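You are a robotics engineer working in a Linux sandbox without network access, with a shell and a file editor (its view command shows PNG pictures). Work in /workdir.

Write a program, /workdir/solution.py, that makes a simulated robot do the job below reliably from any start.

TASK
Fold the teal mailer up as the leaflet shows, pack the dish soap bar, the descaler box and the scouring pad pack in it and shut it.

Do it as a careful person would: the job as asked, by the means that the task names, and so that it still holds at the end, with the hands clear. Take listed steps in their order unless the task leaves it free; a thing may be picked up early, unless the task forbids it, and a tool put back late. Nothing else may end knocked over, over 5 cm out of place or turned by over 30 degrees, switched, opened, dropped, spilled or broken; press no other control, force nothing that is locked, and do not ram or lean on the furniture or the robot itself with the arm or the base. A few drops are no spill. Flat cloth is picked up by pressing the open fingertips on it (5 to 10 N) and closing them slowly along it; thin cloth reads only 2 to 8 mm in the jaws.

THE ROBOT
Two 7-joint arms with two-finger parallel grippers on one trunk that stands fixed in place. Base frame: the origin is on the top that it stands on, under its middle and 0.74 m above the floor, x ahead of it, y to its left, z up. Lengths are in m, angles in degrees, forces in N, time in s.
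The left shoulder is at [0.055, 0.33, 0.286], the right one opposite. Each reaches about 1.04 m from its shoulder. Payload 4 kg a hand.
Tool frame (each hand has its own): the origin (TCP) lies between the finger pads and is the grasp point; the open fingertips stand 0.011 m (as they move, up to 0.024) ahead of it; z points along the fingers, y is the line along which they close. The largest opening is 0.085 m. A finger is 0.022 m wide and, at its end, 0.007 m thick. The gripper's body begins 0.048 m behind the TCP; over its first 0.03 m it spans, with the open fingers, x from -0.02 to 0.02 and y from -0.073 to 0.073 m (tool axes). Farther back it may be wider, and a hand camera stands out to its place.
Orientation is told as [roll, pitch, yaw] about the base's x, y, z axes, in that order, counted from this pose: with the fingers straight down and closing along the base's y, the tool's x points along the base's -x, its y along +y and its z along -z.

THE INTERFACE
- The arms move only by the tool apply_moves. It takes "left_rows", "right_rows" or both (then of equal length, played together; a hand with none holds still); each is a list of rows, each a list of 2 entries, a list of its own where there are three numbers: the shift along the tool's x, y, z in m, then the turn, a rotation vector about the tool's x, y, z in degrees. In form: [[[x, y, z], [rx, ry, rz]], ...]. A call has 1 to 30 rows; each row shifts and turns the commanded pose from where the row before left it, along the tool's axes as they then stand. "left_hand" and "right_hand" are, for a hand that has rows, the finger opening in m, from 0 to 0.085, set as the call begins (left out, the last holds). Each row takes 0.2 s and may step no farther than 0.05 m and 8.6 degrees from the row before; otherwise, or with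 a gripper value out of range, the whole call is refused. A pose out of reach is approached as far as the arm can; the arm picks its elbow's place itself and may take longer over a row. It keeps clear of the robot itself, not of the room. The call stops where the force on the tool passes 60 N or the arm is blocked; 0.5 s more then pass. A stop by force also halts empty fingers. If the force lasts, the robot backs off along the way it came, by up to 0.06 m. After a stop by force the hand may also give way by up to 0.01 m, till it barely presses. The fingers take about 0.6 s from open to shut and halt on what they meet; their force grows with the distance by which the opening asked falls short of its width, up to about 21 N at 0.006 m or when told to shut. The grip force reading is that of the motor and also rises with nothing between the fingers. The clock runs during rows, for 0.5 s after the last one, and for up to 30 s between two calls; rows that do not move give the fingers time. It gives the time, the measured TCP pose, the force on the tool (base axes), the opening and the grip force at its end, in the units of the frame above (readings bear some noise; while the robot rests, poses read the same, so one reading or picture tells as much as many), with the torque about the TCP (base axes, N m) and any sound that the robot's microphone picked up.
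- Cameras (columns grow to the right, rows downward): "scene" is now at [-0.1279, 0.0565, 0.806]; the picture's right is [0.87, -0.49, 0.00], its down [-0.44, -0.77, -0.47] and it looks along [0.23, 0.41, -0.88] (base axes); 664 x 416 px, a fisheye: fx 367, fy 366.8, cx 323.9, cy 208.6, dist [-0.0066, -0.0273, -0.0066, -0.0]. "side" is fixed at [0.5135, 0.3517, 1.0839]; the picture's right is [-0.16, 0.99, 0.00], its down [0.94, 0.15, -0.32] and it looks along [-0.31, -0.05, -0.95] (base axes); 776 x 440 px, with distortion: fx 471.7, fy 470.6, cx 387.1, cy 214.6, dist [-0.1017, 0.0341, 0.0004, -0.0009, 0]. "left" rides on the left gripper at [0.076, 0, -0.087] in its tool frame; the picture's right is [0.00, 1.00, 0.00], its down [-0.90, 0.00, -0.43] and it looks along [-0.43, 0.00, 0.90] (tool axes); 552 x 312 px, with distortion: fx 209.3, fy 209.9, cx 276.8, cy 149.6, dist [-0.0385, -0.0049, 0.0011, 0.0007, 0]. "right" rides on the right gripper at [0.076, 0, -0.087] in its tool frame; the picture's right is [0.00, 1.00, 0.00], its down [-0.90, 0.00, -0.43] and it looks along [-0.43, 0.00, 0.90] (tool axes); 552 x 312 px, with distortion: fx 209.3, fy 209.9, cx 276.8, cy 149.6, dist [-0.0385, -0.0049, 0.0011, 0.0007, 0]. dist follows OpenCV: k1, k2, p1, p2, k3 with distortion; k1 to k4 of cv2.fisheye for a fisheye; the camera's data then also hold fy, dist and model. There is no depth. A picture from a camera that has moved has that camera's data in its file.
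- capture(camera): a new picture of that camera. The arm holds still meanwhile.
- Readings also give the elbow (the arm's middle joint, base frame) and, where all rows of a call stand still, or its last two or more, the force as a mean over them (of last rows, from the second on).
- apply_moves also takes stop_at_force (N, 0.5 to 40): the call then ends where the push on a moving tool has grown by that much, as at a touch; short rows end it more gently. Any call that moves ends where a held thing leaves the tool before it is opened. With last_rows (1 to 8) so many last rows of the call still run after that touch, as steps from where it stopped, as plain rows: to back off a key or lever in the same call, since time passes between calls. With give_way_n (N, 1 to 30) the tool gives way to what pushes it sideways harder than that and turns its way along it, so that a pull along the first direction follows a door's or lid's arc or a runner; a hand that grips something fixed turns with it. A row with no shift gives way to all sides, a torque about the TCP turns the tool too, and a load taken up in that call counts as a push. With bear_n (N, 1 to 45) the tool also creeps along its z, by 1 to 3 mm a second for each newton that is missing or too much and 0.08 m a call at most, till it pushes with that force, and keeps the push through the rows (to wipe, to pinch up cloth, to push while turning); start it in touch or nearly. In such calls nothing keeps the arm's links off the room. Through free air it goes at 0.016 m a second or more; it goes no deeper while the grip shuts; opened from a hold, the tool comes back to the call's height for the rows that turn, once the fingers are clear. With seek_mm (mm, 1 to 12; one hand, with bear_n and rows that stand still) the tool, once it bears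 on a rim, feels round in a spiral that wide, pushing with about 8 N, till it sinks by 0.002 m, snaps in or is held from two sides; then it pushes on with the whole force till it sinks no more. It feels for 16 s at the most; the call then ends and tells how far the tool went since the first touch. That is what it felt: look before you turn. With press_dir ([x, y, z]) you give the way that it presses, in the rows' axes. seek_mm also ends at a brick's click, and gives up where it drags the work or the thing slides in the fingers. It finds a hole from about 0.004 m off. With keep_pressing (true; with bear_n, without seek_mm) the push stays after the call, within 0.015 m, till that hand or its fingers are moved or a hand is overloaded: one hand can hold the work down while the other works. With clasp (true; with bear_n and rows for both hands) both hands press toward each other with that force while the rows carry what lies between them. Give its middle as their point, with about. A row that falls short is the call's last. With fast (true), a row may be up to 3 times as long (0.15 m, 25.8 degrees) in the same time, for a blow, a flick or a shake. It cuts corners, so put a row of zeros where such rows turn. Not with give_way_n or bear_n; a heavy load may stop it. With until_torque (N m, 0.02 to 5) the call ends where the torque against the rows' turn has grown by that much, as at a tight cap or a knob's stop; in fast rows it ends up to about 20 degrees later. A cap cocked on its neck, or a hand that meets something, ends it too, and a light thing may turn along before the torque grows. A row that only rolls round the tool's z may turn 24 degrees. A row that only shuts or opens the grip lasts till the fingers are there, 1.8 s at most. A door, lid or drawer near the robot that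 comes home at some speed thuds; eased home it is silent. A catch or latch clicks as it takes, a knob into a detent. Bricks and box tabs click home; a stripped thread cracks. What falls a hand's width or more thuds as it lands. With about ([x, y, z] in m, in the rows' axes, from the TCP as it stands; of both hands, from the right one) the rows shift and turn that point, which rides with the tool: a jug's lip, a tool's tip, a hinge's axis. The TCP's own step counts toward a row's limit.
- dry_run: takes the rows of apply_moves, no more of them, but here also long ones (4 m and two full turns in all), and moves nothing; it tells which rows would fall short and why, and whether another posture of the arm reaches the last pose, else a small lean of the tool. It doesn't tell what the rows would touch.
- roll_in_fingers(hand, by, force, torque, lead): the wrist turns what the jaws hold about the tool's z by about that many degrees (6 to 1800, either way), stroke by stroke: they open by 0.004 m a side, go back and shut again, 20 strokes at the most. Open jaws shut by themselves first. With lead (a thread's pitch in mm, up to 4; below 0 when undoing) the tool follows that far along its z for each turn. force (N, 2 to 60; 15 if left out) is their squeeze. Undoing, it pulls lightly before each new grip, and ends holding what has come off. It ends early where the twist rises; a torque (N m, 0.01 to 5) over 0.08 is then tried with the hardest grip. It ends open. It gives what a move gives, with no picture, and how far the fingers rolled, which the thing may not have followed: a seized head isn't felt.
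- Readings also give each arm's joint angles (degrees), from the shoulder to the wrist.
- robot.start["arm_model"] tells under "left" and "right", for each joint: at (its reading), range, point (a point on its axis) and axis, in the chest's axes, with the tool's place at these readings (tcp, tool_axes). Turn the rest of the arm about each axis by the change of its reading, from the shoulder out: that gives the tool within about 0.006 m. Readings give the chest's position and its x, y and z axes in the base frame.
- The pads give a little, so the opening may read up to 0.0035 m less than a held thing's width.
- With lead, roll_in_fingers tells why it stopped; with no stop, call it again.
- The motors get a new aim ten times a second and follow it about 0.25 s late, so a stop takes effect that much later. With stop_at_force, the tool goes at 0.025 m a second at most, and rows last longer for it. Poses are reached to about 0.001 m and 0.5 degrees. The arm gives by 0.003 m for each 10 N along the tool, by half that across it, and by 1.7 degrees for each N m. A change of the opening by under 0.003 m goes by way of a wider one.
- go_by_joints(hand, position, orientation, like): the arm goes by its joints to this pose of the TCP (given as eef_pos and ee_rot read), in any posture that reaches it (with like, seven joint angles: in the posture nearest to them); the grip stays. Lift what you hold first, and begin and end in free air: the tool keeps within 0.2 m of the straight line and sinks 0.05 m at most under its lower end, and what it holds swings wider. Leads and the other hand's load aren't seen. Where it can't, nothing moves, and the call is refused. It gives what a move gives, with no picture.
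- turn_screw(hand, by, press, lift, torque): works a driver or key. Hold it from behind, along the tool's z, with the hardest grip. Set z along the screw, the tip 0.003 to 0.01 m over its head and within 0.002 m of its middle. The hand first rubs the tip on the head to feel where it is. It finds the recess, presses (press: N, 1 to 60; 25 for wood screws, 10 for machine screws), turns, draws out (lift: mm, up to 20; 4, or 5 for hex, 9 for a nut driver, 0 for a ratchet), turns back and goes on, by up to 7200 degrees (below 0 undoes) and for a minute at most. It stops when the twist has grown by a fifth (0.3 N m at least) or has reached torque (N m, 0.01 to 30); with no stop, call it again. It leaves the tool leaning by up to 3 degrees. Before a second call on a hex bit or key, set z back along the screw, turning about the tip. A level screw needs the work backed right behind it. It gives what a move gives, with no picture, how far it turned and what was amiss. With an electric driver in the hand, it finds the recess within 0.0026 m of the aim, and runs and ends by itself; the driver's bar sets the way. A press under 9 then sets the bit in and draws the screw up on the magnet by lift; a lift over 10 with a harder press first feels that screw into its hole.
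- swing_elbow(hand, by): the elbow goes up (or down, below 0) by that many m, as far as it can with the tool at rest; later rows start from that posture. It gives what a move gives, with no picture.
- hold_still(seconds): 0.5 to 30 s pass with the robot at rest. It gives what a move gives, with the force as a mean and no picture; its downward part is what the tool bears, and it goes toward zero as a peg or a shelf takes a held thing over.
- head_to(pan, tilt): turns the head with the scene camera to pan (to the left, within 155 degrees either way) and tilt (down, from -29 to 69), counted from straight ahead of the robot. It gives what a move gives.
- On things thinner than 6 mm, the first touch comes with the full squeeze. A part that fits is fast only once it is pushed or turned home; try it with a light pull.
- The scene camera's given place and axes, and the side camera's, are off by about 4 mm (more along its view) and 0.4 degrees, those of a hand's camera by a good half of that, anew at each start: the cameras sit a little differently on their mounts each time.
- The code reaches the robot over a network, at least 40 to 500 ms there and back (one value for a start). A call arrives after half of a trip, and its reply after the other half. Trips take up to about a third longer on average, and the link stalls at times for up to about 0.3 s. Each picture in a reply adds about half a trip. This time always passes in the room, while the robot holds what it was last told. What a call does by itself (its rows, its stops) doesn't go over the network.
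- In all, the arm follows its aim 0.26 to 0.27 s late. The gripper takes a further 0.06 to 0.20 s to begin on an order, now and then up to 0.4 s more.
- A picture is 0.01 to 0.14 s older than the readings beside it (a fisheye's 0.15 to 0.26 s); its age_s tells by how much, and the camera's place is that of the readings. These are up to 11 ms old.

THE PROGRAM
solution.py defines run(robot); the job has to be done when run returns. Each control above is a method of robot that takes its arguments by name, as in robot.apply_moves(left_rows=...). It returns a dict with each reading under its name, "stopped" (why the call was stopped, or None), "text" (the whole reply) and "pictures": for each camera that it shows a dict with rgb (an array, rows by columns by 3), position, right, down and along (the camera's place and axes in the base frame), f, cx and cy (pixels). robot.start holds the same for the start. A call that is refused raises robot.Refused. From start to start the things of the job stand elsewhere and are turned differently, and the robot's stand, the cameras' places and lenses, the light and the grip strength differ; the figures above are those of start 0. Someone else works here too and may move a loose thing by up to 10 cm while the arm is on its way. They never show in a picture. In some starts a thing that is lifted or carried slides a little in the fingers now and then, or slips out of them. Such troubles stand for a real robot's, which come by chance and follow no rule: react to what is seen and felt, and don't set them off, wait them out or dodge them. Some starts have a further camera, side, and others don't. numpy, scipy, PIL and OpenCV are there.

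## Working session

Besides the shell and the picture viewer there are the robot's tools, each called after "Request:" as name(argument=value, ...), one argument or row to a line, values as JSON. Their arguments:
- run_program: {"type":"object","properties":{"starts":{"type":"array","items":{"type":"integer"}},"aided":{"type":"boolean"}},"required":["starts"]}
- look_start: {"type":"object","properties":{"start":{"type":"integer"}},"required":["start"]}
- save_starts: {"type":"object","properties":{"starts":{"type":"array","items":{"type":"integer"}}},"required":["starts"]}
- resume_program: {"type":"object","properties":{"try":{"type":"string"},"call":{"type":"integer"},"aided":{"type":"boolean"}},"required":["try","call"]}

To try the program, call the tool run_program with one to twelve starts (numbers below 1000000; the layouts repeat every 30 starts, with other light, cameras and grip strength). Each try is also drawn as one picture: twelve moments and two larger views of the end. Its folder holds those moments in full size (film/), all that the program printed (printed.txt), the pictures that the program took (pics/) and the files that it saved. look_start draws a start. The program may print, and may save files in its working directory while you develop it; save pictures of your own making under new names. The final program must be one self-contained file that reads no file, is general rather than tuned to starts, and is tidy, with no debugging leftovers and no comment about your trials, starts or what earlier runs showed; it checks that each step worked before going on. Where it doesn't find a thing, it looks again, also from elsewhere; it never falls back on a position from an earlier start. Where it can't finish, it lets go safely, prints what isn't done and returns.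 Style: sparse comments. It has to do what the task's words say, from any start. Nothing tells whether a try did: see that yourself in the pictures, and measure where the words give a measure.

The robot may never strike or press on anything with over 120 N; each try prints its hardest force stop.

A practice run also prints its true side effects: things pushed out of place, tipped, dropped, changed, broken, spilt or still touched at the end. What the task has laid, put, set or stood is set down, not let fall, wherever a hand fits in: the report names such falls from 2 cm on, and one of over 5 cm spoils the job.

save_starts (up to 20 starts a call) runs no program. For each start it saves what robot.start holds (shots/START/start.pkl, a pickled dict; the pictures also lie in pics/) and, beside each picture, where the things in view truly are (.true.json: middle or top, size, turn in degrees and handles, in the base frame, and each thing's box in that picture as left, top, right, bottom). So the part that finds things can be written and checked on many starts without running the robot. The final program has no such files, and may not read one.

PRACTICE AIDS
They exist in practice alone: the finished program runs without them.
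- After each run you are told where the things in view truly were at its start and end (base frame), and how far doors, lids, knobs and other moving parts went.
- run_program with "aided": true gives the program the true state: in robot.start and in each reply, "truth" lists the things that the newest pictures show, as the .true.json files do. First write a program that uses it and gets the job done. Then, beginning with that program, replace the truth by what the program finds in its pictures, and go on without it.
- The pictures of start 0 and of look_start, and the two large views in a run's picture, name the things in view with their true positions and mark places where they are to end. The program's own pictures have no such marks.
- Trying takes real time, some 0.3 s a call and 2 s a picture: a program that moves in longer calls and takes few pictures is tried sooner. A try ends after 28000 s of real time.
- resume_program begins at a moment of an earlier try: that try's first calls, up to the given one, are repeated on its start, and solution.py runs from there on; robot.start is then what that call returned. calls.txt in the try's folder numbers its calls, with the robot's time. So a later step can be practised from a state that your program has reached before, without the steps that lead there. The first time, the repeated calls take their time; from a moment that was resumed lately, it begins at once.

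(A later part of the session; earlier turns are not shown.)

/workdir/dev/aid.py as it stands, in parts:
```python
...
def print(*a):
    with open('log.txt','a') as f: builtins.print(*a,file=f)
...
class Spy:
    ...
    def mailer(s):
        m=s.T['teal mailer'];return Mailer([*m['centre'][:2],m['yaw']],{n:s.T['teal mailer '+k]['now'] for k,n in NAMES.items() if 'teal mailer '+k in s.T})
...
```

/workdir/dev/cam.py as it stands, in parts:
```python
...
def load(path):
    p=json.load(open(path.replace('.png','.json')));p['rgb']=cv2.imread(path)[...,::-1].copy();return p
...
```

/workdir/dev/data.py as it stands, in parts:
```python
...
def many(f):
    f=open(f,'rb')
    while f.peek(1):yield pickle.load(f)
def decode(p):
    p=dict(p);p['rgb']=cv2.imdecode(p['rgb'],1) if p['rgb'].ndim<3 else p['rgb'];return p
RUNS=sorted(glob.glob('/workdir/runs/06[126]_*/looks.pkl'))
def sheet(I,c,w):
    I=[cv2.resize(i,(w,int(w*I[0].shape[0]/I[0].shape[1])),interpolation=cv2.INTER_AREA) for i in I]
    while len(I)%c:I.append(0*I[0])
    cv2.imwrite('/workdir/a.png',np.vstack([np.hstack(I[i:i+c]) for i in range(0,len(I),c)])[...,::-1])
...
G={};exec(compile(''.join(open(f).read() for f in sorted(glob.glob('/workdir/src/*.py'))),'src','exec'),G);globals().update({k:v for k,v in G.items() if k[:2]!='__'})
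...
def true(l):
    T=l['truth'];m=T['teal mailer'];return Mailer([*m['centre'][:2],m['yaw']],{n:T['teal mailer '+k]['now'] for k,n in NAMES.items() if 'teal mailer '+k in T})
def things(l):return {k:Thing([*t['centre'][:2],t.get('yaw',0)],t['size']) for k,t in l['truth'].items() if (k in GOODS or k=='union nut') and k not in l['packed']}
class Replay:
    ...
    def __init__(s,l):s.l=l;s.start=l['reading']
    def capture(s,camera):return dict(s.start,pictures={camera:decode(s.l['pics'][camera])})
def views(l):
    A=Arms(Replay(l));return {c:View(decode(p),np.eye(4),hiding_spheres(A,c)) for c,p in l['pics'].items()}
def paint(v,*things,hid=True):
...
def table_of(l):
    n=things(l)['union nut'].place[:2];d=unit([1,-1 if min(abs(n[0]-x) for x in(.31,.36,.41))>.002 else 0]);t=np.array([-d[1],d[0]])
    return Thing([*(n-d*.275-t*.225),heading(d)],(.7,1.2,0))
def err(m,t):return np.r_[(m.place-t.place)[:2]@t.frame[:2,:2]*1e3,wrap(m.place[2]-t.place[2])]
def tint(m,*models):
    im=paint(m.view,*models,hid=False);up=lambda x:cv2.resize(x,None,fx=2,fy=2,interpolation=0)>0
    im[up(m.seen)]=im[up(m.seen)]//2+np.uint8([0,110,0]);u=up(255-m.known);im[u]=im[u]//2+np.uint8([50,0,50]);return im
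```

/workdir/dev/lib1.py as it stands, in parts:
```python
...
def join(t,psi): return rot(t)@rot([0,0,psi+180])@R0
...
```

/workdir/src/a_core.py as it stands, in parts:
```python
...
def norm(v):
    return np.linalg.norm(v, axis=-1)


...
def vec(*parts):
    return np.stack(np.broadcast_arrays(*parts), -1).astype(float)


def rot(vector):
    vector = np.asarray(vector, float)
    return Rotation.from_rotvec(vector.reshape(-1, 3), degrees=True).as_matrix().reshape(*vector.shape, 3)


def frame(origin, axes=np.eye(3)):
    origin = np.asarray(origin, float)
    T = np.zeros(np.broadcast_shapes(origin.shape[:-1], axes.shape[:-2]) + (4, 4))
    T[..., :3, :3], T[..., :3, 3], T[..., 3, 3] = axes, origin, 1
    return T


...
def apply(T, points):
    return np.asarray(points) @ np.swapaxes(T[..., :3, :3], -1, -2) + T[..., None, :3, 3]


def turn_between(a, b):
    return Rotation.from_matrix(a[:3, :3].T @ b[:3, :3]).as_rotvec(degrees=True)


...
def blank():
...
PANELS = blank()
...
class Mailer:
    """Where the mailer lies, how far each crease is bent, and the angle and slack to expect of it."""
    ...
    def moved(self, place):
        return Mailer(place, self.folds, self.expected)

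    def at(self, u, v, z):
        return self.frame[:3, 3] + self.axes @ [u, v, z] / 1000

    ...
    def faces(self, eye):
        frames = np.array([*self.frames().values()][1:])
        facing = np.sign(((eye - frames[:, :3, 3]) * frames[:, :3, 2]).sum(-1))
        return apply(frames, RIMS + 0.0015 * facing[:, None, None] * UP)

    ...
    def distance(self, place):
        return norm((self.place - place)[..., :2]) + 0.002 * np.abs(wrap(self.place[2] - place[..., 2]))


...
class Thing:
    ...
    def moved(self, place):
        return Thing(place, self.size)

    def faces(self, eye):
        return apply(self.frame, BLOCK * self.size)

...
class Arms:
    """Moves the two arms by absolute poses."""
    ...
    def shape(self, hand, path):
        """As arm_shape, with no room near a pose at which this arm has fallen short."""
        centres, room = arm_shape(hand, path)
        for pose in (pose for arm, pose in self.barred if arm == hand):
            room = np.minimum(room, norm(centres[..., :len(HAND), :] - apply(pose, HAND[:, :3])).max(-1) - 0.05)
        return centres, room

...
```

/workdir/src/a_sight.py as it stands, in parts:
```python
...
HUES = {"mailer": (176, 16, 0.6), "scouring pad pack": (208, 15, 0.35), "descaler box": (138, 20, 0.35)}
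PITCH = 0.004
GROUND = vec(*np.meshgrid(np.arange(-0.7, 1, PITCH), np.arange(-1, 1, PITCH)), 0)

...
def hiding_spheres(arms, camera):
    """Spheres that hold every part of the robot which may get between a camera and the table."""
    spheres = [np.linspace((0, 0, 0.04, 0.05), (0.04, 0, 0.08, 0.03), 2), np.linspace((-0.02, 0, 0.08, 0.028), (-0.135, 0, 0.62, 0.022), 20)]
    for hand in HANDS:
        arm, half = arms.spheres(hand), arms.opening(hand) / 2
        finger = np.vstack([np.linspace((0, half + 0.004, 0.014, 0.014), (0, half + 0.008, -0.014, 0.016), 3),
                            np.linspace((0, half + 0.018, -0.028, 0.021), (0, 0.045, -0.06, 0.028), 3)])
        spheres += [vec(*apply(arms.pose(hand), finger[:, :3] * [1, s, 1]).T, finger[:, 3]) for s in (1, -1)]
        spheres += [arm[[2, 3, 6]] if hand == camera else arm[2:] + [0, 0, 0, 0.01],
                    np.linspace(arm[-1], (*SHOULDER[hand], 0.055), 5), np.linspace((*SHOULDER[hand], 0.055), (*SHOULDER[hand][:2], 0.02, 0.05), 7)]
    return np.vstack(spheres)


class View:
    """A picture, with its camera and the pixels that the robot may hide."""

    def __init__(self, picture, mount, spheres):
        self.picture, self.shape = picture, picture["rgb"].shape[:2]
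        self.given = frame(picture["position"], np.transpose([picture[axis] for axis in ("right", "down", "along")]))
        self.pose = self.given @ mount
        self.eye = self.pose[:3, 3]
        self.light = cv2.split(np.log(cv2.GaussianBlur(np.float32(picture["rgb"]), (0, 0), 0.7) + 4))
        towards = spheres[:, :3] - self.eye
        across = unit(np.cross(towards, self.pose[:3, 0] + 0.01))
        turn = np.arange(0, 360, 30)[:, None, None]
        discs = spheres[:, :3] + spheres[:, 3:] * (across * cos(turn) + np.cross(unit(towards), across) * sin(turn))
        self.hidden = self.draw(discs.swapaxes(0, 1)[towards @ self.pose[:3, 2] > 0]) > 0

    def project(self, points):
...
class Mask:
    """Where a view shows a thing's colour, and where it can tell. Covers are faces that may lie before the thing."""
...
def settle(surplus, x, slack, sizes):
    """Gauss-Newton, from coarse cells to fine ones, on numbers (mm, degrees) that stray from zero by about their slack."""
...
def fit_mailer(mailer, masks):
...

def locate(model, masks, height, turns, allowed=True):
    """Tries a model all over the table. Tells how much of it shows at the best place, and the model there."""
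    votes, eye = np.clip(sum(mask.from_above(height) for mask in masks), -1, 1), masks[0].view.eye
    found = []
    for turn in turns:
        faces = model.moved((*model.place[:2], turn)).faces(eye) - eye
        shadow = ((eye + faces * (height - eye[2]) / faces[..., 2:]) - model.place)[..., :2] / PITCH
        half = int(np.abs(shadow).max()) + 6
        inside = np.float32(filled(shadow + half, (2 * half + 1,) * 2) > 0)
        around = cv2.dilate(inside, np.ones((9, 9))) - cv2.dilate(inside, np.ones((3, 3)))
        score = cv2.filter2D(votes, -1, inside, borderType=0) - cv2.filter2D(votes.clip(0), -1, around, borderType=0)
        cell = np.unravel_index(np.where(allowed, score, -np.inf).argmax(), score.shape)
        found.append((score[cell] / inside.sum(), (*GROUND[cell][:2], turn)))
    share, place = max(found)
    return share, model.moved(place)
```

View /workdir/a.png

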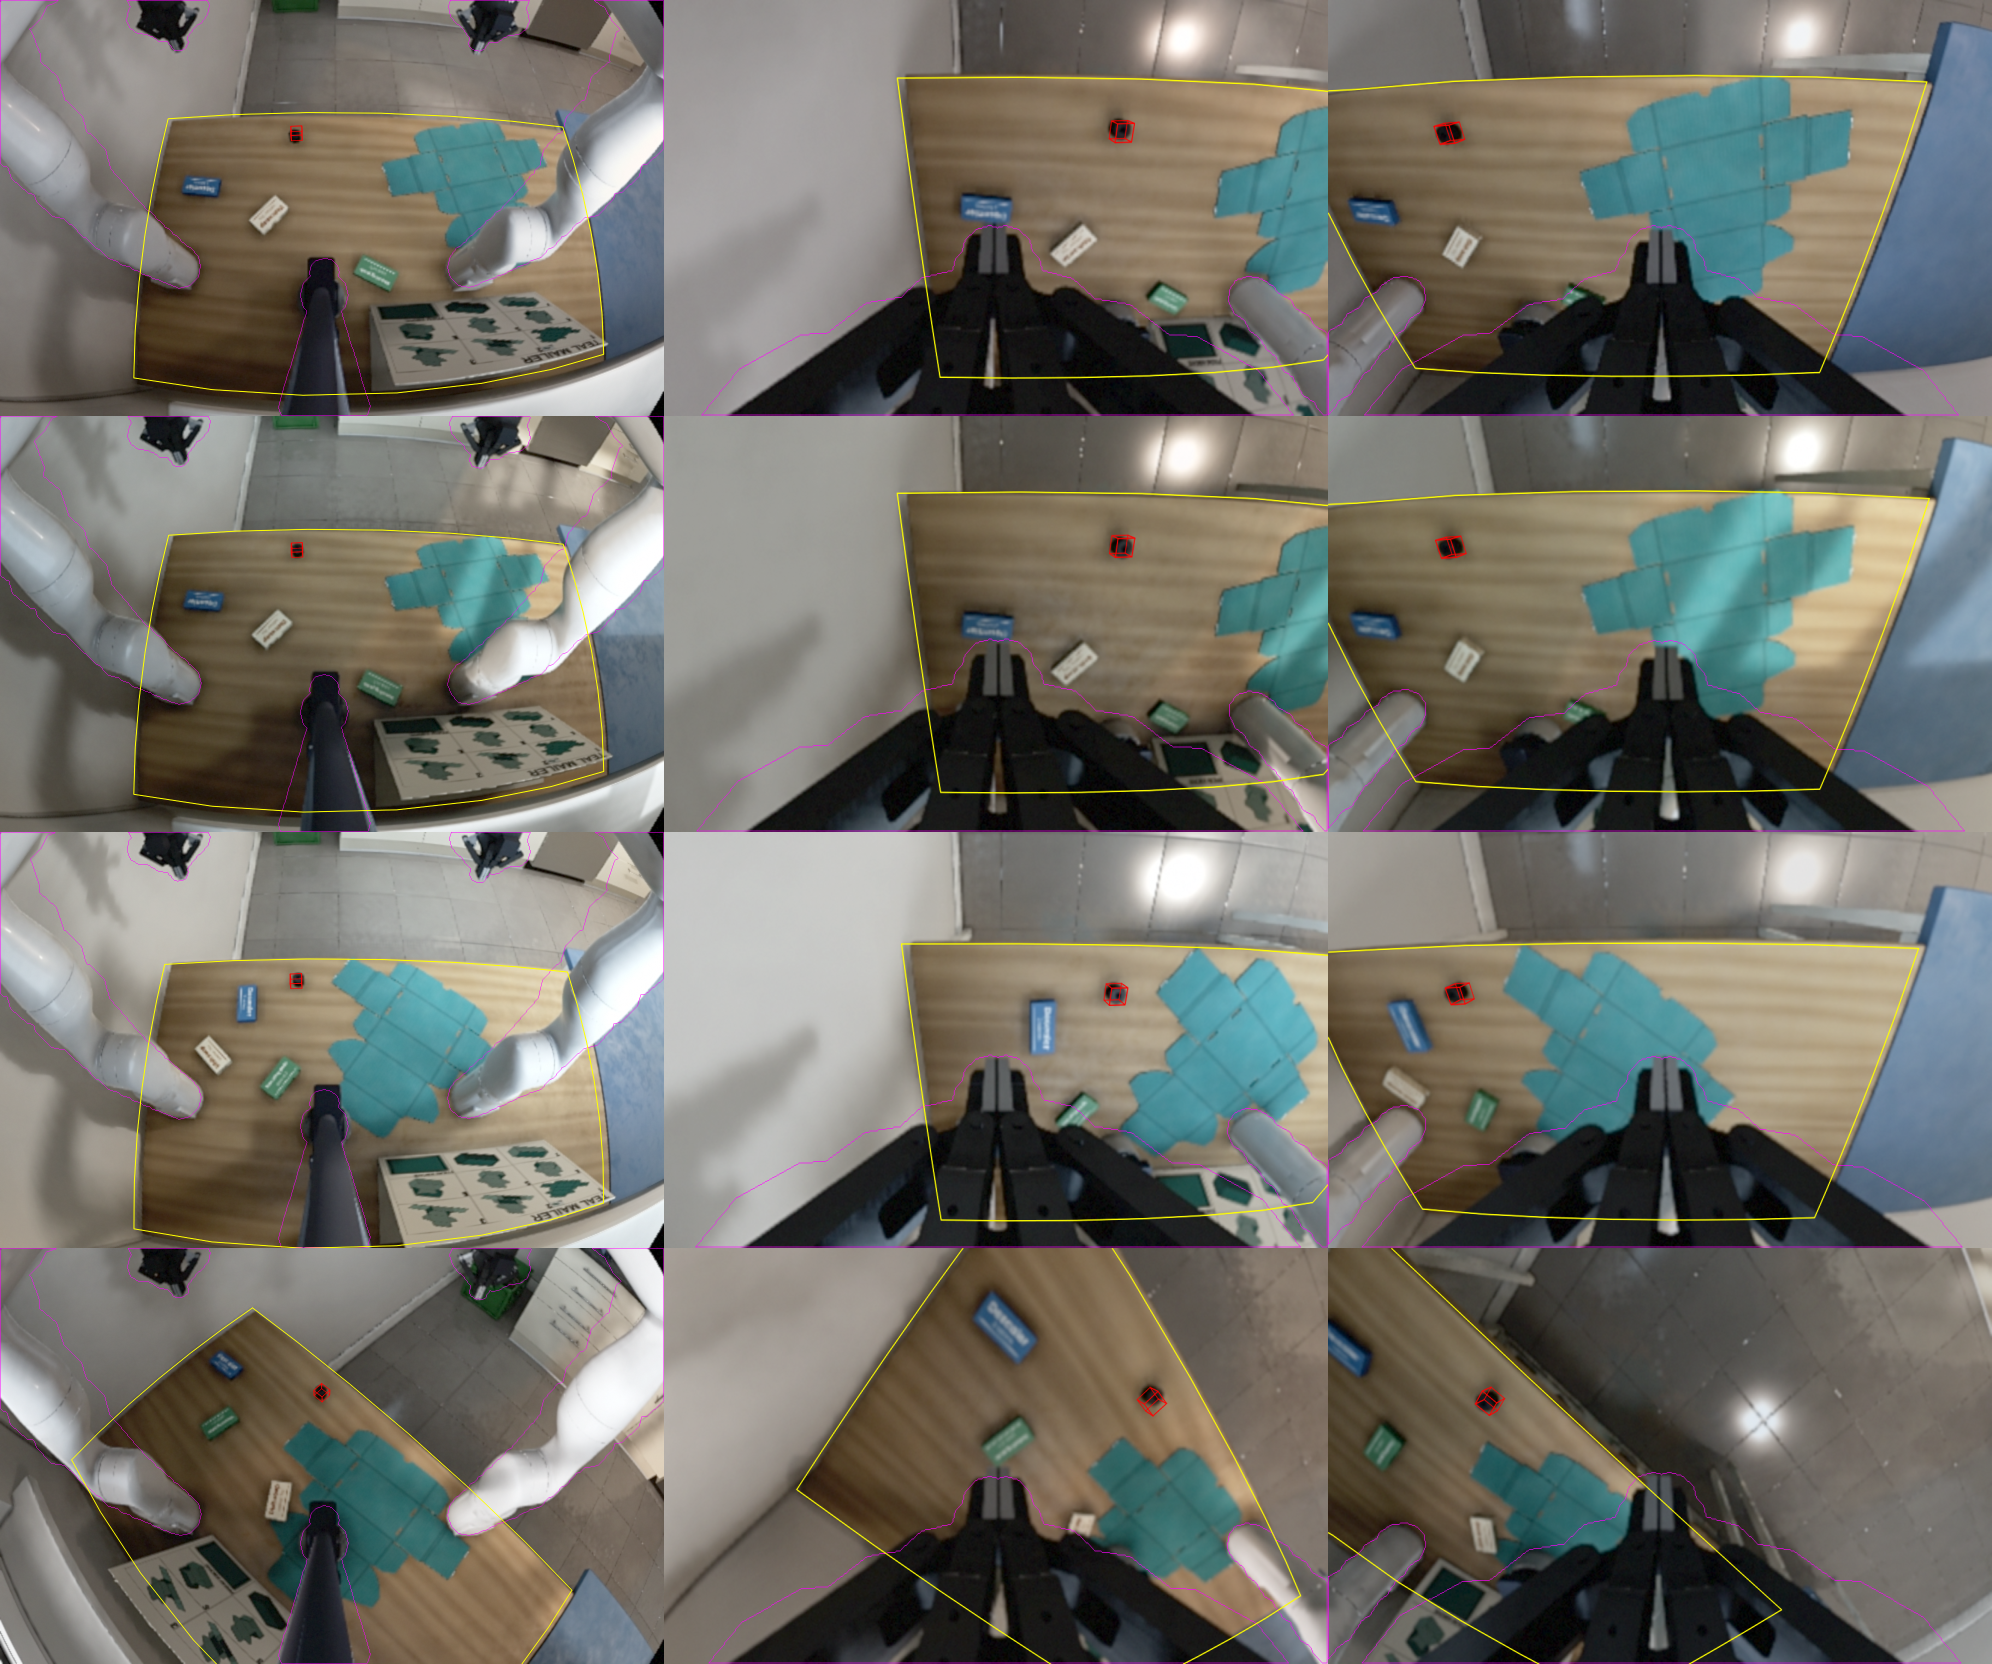

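```bash
cd /workdir && cat > /tmp/v.py <<'E'
import sys,time;sys.path.insert(0,'/workdir/dev')
from data import *
I=[]
for f in [RUNS[i] for i in (0,9,25)]:
    l=[l for _,l in zip(range(2),many(f))][1];V=views(l);tt=table_of(l)
    for c in ('scene','right'):I.append(cv2.resize(tint(Mask(V[c],'table',tt.frame[:3,3],tt),tt),(664,416),interpolation=cv2.INTER_AREA))
    I.append(cv2.resize(tint(Mask(V['left'],'nut',np.array([.25,.1,0]),tt)),(664,416),interpolation=cv2.INTER_AREA))
    for c,v in V.items():
        x,y=v.project(things(l)['union nut'].frame[:3,3]+[0,0,.012]).round().astype(int)
        print(c,v.picture['rgb'][y,x-8:x+9:2].tolist())
sheet(I,3,560)
E
python3 /tmp/v.py
```

```text
scene [[74, 63, 50], [32, 28, 24], [16, 20, 25], [9, 13, 18], [22, 26, 31], [21, 25, 30], [2, 2, 2], [19, 14, 7], [66, 54, 44]]
left [[18, 18, 16], [10, 13, 17], [5, 7, 11], [3, 5, 9], [10, 14, 20], [14, 18, 22], [13, 14, 13], [30, 25, 18], [53, 46, 33]]
right []
scene [[71, 61, 41], [42, 36, 24], [7, 6, 5], [7, 8, 9], [7, 9, 10], [8, 10, 12], [9, 8, 5], [49, 43, 29], [73, 63, 42]]
left [[3, 2, 0], [1, 2, 0], [4, 5, 5], [13, 15, 17], [13, 15, 16], [6, 8, 8], [7, 9, 10], [15, 16, 17], [22, 19, 15]]
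right [[2, 4, 4], [1, 1, 2], [0, 0, 1], [2, 3, 4], [10, 10, 10], [9, 9, 8], [1, 1, 0], [1, 1, 1], [3, 1, 0]]
scene [[47, 34, 21], [22, 16, 9], [3, 3, 3], [4, 5, 7], [5, 5, 5], [5, 6, 6], [8, 6, 2], [58, 48, 34], [64, 50, 32]]
left [[55, 40, 23], [42, 30, 17], [28, 20, 11], [16, 11, 7], [14, 10, 8], [13, 10, 8], [16, 11, 7], [34, 25, 16], [71, 54, 36]]
right [[3, 4, 7], [3, 5, 6], [4, 5, 8], [5, 6, 9], [3, 3, 4], [1, 1, 2], [1, 1, 0], [16, 12, 5], [55, 47, 34]]
```

View /workdir/a.png

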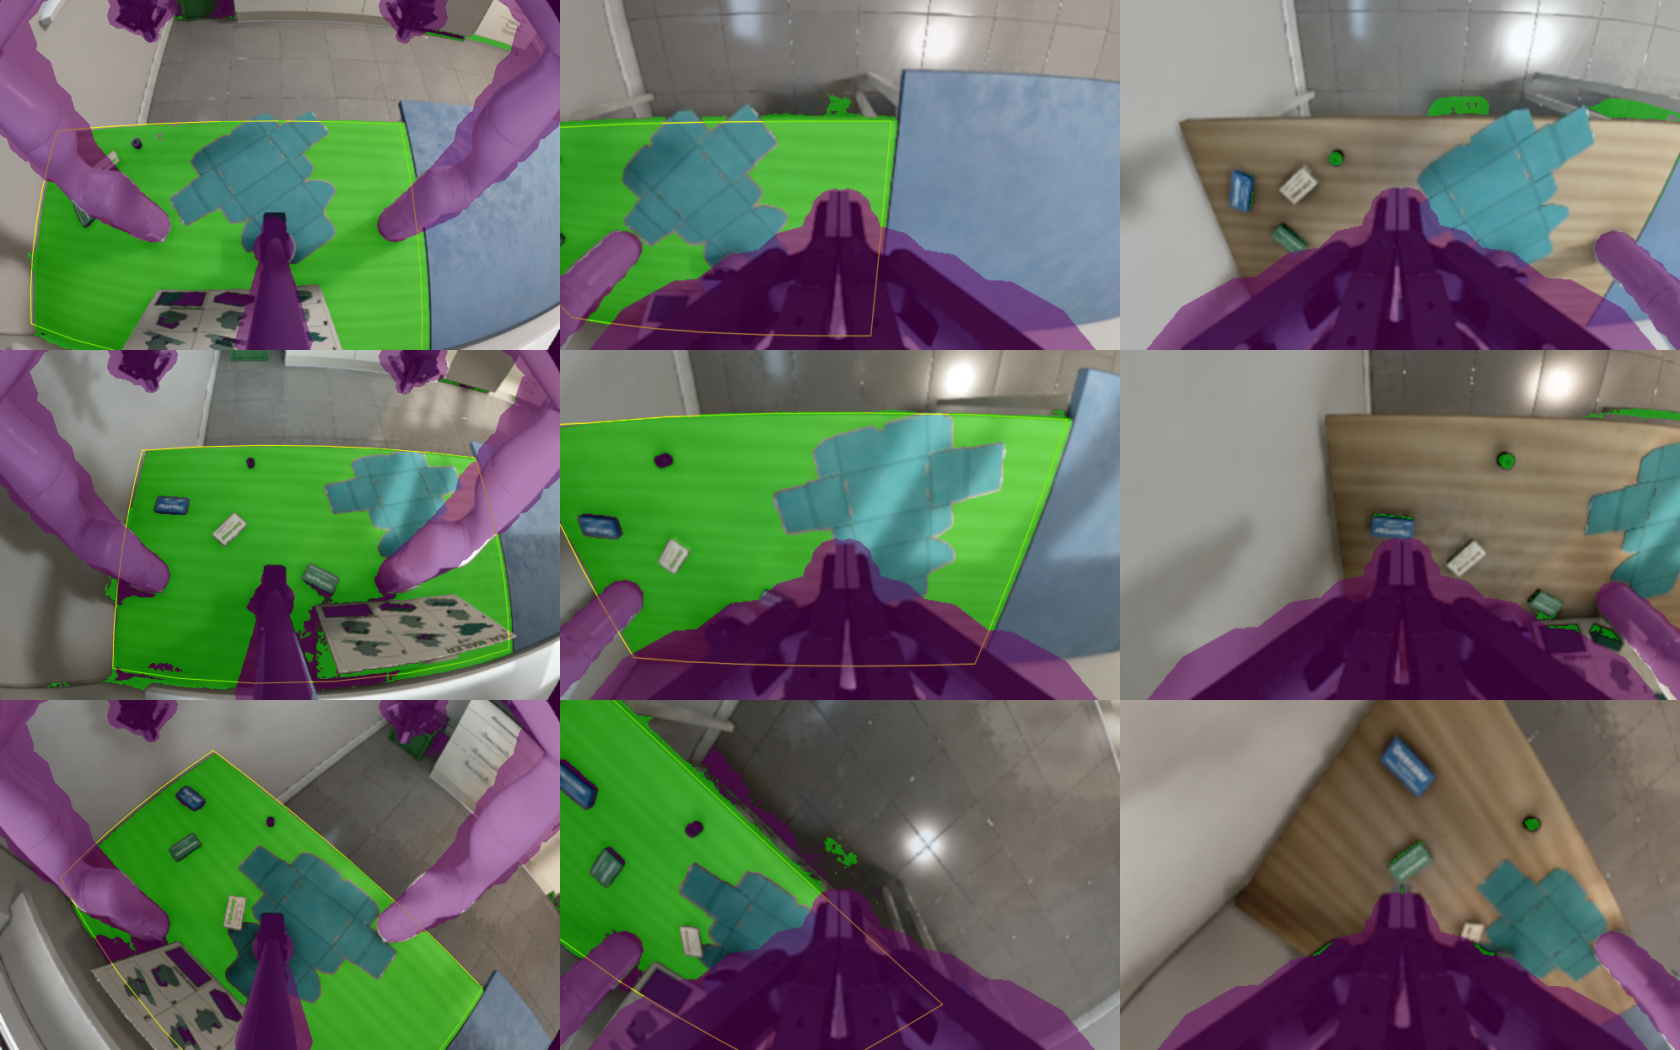

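```bash
cd /workdir && python3 - <<'E'
import re
s=open('src/a_sight.py').read()
s=s.replace('''spheres = [np.linspace((0, 0, 0.04, 0.05), (0.04, 0, 0.08, 0.03), 2), np.linspace(''','''spheres = [np.linspace((0, 0, 0.04, 0.055), (0.045, 0, 0.08, 0.038), 2), np.linspace(''')
s=s.replace('''    def __init__(self, picture, mount, spheres):
        self.picture, self.shape = picture, picture["rgb"].shape[:2]
''','''    def __init__(self, camera, picture, mount, spheres):
        self.camera, self.picture, self.shape = camera, picture, picture["rgb"].shape[:2]
''')
s=s.replace('''PITCH = 0.004
''','''CAMERAS = {"scene": (4, 4, 7, 3.2, 3.2, 3.2), "left": (2.3, 2.3, 3.5, 1.8, 1.8, 1.8), "right": (2.3, 2.3, 3.5, 1.8, 1.8, 1.8)}
PITCH = 0.004
''')
s=s.replace('''def locate(model''','''def fit_mounts(mailer, masks):
    """How each camera sits on its mount, from several views of the flat blank."""
    def mounts(x):
        return {camera: frame(off[:3] / 1000, rot(off[3:] / 8)) for camera, off in zip(CAMERAS, x[3:].reshape(-1, 6))}

    def surplus(x, size):
        model, mounted = mailer.moved(mailer.place + x[:3] / [1000, 1000, 2]), mounts(x)
        for mask in masks:
            mask.view.pose = mask.view.given @ mounted[mask.view.camera]
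        return np.concatenate([mask.surplus(model, size) for mask in masks])

    return mounts(settle(surplus, np.zeros(21), np.hstack([30.0, 30, 30, *CAMERAS.values()]), (20, 12, 8, 8, 6, 6, 5, 5))[1])


def locate(model''')
open('src/a_sight.py','w').write(s)
s=open('dev/data.py').read()
s=s.replace("def views(l):\n    A=Arms(Replay(l));return {c:View(decode(p),np.eye(4),hiding_spheres(A,c))","def views(l,M={}):\n    A=Arms(Replay(l));return {c:View(c,decode(p),M.get(c,np.eye(4)),hiding_spheres(A,c))")
s+='''def cov(l):return np.vstack([t.faces(0) for t in things(l).values()])
def show_mount(M):return [np.r_[m[:3,3]*1e3,10*turn_between(np.eye(4),m)].round().astype(int) for m in M.values()]
'''
open('dev/data.py','w').write(s)
E
cat > /tmp/c.py <<'E'
import sys,time;sys.path.insert(0,'/workdir/dev')
from data import *
t0=time.time();out={}
G['GROW']=int(sys.argv[1])
for f in RUNS[::int(sys.argv[2])]:
    ms=[];T=None
    for l in many(f):
        if l['tag']=='first':continue
        t=true(l);T=T or t
        if t.distance(T.place)>.0005 or t.folds['front']>3 or len(ms)>6:break
        ms+=[Mask(v,'mailer',T.at(0,50,0),table_of(l),cov(l)) for c,v in views(l).items() if c!='scene' or l['tag']=='home']
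    m=fit_mailer(Mailer(T.place),ms)[1];e0=err(m,T)
    M=fit_mounts(m,ms);c,m=fit_mailer(m,ms);out[f]=M
    print(f[14:25],''.join(k.view.camera[0] for k in ms),e0.round(1),err(m,T).round(1),round(c),*show_mount(M),[round(k.surplus(m,0).sum()*4/cv2.arcLength(max(cv2.findContours(k.seen,0,2)[0],key=len),True),2) for k in ms[:3]])
pickle.dump(out,open('/tmp/mounts%s.pkl'%sys.argv[1],'wb'));print(time.time()-t0)
E
python3 /tmp/c.py 1 1
```

```text
061_start30 slrlr [ 0.5 -4.3 -0.2] [ 0.3 -0.9 -0.3] 3211 [ 1  1 -3  0 -2  5] [ 1  2 -1 -2  3  0] [ 4  3 -2  1  1 -3] [-1.13, -0.15, -0.61]
061_start33 slrlr [ 3.4  0.9 -0.2] [-0.1  0.6 -0.2] 4918 [ 1  1 -3  5  2 -3] [ 0 -1  1 -3  3  3] [ 1  0 -2  1  1  1] [-2.0, -2.39, 0.14]
061_start34 slrlr [-0.   3.  -0.2] [1.  1.2 0.1] 4413 [ 1 -2 -2  0 -1 -3] [-2 -1 -2  1  2 -1] [ 2 -1 -1 -2  0  2] [-1.55, 0.04, -1.19]
061_start39 slrlr [ 0.3 -2.2 -0.1] [ 0.3  0.4 -0.1] 7694 [-3 -2  2  2 -1  1] [-4  0  0  1  3  0] [ 2  3 -3  1 -4 -4] [-1.2, 0.18, -2.14]
061_start49 slrlr [ 0.3 -0.3  0.4] [-0.1 -1.   0.3] 5591 [-2 -3 -3  3  1  6] [-2 -1  1 -2  2 -1] [-1 -1 -1  0  2 -2] [-1.68, -0.2, 0.14]
061_start51 slrlr [ 0.  -3.8  0.4] [-0.3 -1.3  0.3] 7570 [ 0  1 -2 -1  2  3] [0 0 0 0 0 2] [ 0  2 -5 -1  1 -1] [-2.86, -1.57, 0.23]
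061_start55 slrlr [ 0.4 -2.6  0.8] [-0.1 -1.   0.7] 2461 [ 1 -1 -8  3 -1  3] [-1  1 -2 -3  2 -1] [ 1  1 -1  0  1 -1] [-1.97, -0.19, 0.07]
061_start59 slrlr [ 1.8 -3.  -0. ] [-0.4 -0.8  0.2] 1448 [ 3  2 -1  1 -2 -1] [-2  2  1 -1  2 -1] [ 2  2  1 -2  2 -1] [-1.59, 0.28, 0.16]
062_start61 slrlr [ 1.9 -2.9  0.2] [-0.4 -0.5  0.3] 8255 [ 5  3  0  0 -1 -1] [-2  0 -6 -1  0  4] [ 2  2 -6  0  1  0] [-2.94, -1.58, 0.12]
062_start63 slrlr [1.  1.4 0.1] [ 1.4  1.  -0.1] 794 [-2  2 -6  1 -1 -2] [-1 -1  2 -1  2 -2] [-1  0 -2 -1  0  1] [-0.29, 0.22, 0.11]
062_start65 slrlr [ 1.2 -2.3  0.2] [ 1.7 -1.7  0.1] 6887 [-1  1 -1  1 -2 -2] [-2 -2  5 -4  2  2] [ 0  0 -2  0  2  1] [-2.25, -1.86, 0.11]
062_start68 slrlr [ 3.   0.8 -0.6] [ 2.  -1.2 -0.2] 6838 [ 3  1 -8  0  1 -1] [-1 -1 -2  0  1 -2] [ 2 -2 -1  0 -1 -2] [-1.7, -0.03, -3.54]
062_start71 slrlr [ 5.1 -0.9 -0. ] [ 1.3 -1.4 -0.4] 8848 [-1  0 -2  1  3  1] [4 0 0 0 1 3] [1 2 2 1 0 1] [-3.99, -2.14, -0.02]
062_start73 slrlr [-0.6  0.5  0.2] [-3.6  1.4 -0. ] 6317 [ 3 -4 -2  1  1  1] [ 1 -5  0 -1  1  2] [ 0  0 -2 -2  3  1] [-3.25, -1.98, 0.11]
062_start76 slrllr [ 2.9 -0.1 -0.2] [ 2.6 -1.   0.3] 9118 [ 1 -1 -7  2  1 -2] [ 1 -1  4 -3  3  0] [ 1 -1 -4  0 -3 -2] [-1.97, 0.26, -2.51]
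062_start79 slrlr [ 5.4 -4.1  0.5] [ 0.8 -2.6  0.4] 7058 [ 2 -1 -3  0  3  1] [ 0 -2  0 -3  2  2] [ 3 -1 -3  0  2  0] [-1.99, -1.13, 0.2]
062_start81 slrlr [-3.2 -4.1  0.5] [-3.3 -1.8  0.8] 5241 [ 3  6 -5  0 -2  1] [-3  1 -1 -2  1  1] [ 0  0 -9  0  2  0] [-1.7, -0.64, 0.31]
062_start82 slrlr [ 2.  -1.4 -0. ] [-0.4 -0.9 -0.1] 7713 [-2  2 -2  0 -2  1] [1 1 0 0 0 0] [ 2  1  1 -1  1 -1] [-2.05, -1.77, 0.16]
062_start86 slrlr [-1.7 -2.4 -0.3] [-1.6 -1.8 -0.4] 7394 [-1 -2  3  0  1  3] [ 0  0  2 -3  2  0] [-1  0  1  0  0  2] [-3.53, -0.46, 0.04]
062_start89 slrlr [ 1.6 -2.5 -0.1] [-0.4 -0.4  0.1] 2174 [ 5  2 -7  0  0  0] [-2  0 -1 -3  2  2] [ 2  0 -6 -2 -2 -2] [-2.76, 0.21, 0.16]
066_start31 slrlr [ 2.1 -3.6  0.1] [ 0.4 -1.3  0.3] 7437 [ 3  2 -2  0  1 -2] [-2  1  2 -2  1  2] [ 0  1 -3  0  2 -2] [-2.78, -1.95, 0.08]
066_start33 slrlr [ 3.3  0.9 -0.3] [-0.8  1.3 -0.3] 4856 [ 1 -1 -5  4  2 -2] [-1 -2  1 -2  4  4] [ 2 -1 -2 -1  0  1] [-1.84, -2.52, 0.17]
066_start35 slrlr [ 1.  -0.6  0.4] [-2.4 -1.8  0.3] 5164 [ 1 -2  0  2  1 -1] [ 0 -1 -1 -1  1 -1] [ 1 -1 -4  0  2 -1] [-1.27, -1.32, 0.18]
066_start38 slrlr [-0.2 -0.1 -0.7] [ 0.6 -0.5 -0.3] 5635 [-3 -2  3  1 -1 -4] [ 0  0 -2 -1  1  0] [ 2  1 -2 -1 -2 -2] [-2.27, 0.0, -2.68]
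066_start43 slrlr [ 0.8 -4.8  0. ] [-2.7 -2.1  0. ] 5931 [-2  3 -8  1  3  1] [-2  0  0 -2  3 -2] [ 1  1 -4 -1  4  1] [-1.77, -2.16, 0.35]
066_start46 slrllr [ 4.1 -2.8 -0.4] [ 2.5 -4.2  0.1] 5658 [ 2 -2 -6  2  0 -2] [-1  3 -1 -3  3  0] [ 4 -3 -4  0  1  2] [-0.12, 0.56, -2.13]
066_start49 slrlr [ 0.8 -0.5  0.3] [ 0.3 -0.8  0.4] 4981 [-4 -2 -5  2  1  3] [-1 -1  2 -2  2 -1] [-1 -1  0  0  1 -1] [-1.89, -0.22, 0.12]
066_start51 slrlr [ 0.2 -4.1  0.4] [-0.2 -2.8  0.3] 7386 [0 2 1 0 1 1] [ 0 -2 -1  0  0  2] [ 0  1 -7  0  1  0] [-2.96, -1.47, 0.13]
066_start52 slrlr [ 1.6 -1.2 -0.4] [ 0.6 -3.2 -0.2] 9007 [-1  7 -9 -2  4 -3] [ 1  1 -4  1 -1  0] [ 2 -3 -1  1 -1 -2] [-2.77, -1.92, 0.04]
066_start56 slrlr [ 1.2 -4.1 -0.5] [-1.  -1.6 -0.4] 6180 [-1  3 -4  0  2  0] [-2  2 -1 -3  1  2] [ 3  0 -6  1  2  0] [-2.0, 0.08, 0.19]
066_start59 slrlr [ 1.8 -3.   0.1] [ 0.2 -0.   0.2] 1457 [ 2  2  1  1 -1 -2] [-1  1  1 -1  0  0] [ 2  3  1 -3  2 -1] [-1.45, 0.3, 0.15]
066_start60 slrlr [ 2.4 -5.1 -0.2] [ 0.3 -1.9 -0.2] 4464 [ 6  0 -6  0  1  0] [-3  0  2 -2  2  1] [ 7  2 -4  1  0 -1] [-1.75, -0.39, -0.79]
22.505761861801147
```

```bash
cd /workdir && cat > /tmp/v.py <<'E'
import sys,time;sys.path.insert(0,'/workdir/dev')
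from data import *
MM=pickle.load(open('/tmp/mounts1.pkl','rb'))
U,V=np.meshgrid(np.arange(-260,260,.5),np.arange(310,-140,-.5));P=vec(U,V,3)/1000
S=0*U;K=0*U+1e-3;C=0*P
for f in RUNS:
    for i,l in zip(range(4),many(f)):
        if i==0 or true(l).folds['front']>3:continue
        for c,v in views(l,MM[f]).items():
            if c=='scene' or norm(v.eye-true(l).at(0,60,0))>.55:continue
            k=Mask(v,'mailer',true(l).at(0,50,0),table_of(l),cov(l));m=fit_mailer(Mailer(true(l).place),[k])[1]
            mp=np.float32(v.project(apply(m.frame,P)));w=cv2.remap(np.float32(~v.hidden),mp,None,1)
            S+=w*cv2.remap(k.seen,mp,None,1);K+=w;C+=w[...,None]*cv2.remap(v.picture['rgb'],mp,None,1)
I=[np.uint8(np.dstack([S/K]*3)),np.uint8((C/K[...,None]*2).clip(0,255))]
for im in I:cv2.polylines(im,[np.int32(np.round(16*(np.array(p[3])*[2,-2]+[520,620]))) for p in PANELS.values()],True,(255,0,0),1,16,4)
sheet(I,2,1000)
E
python3 /tmp/v.py
```

```text
(no output)
```

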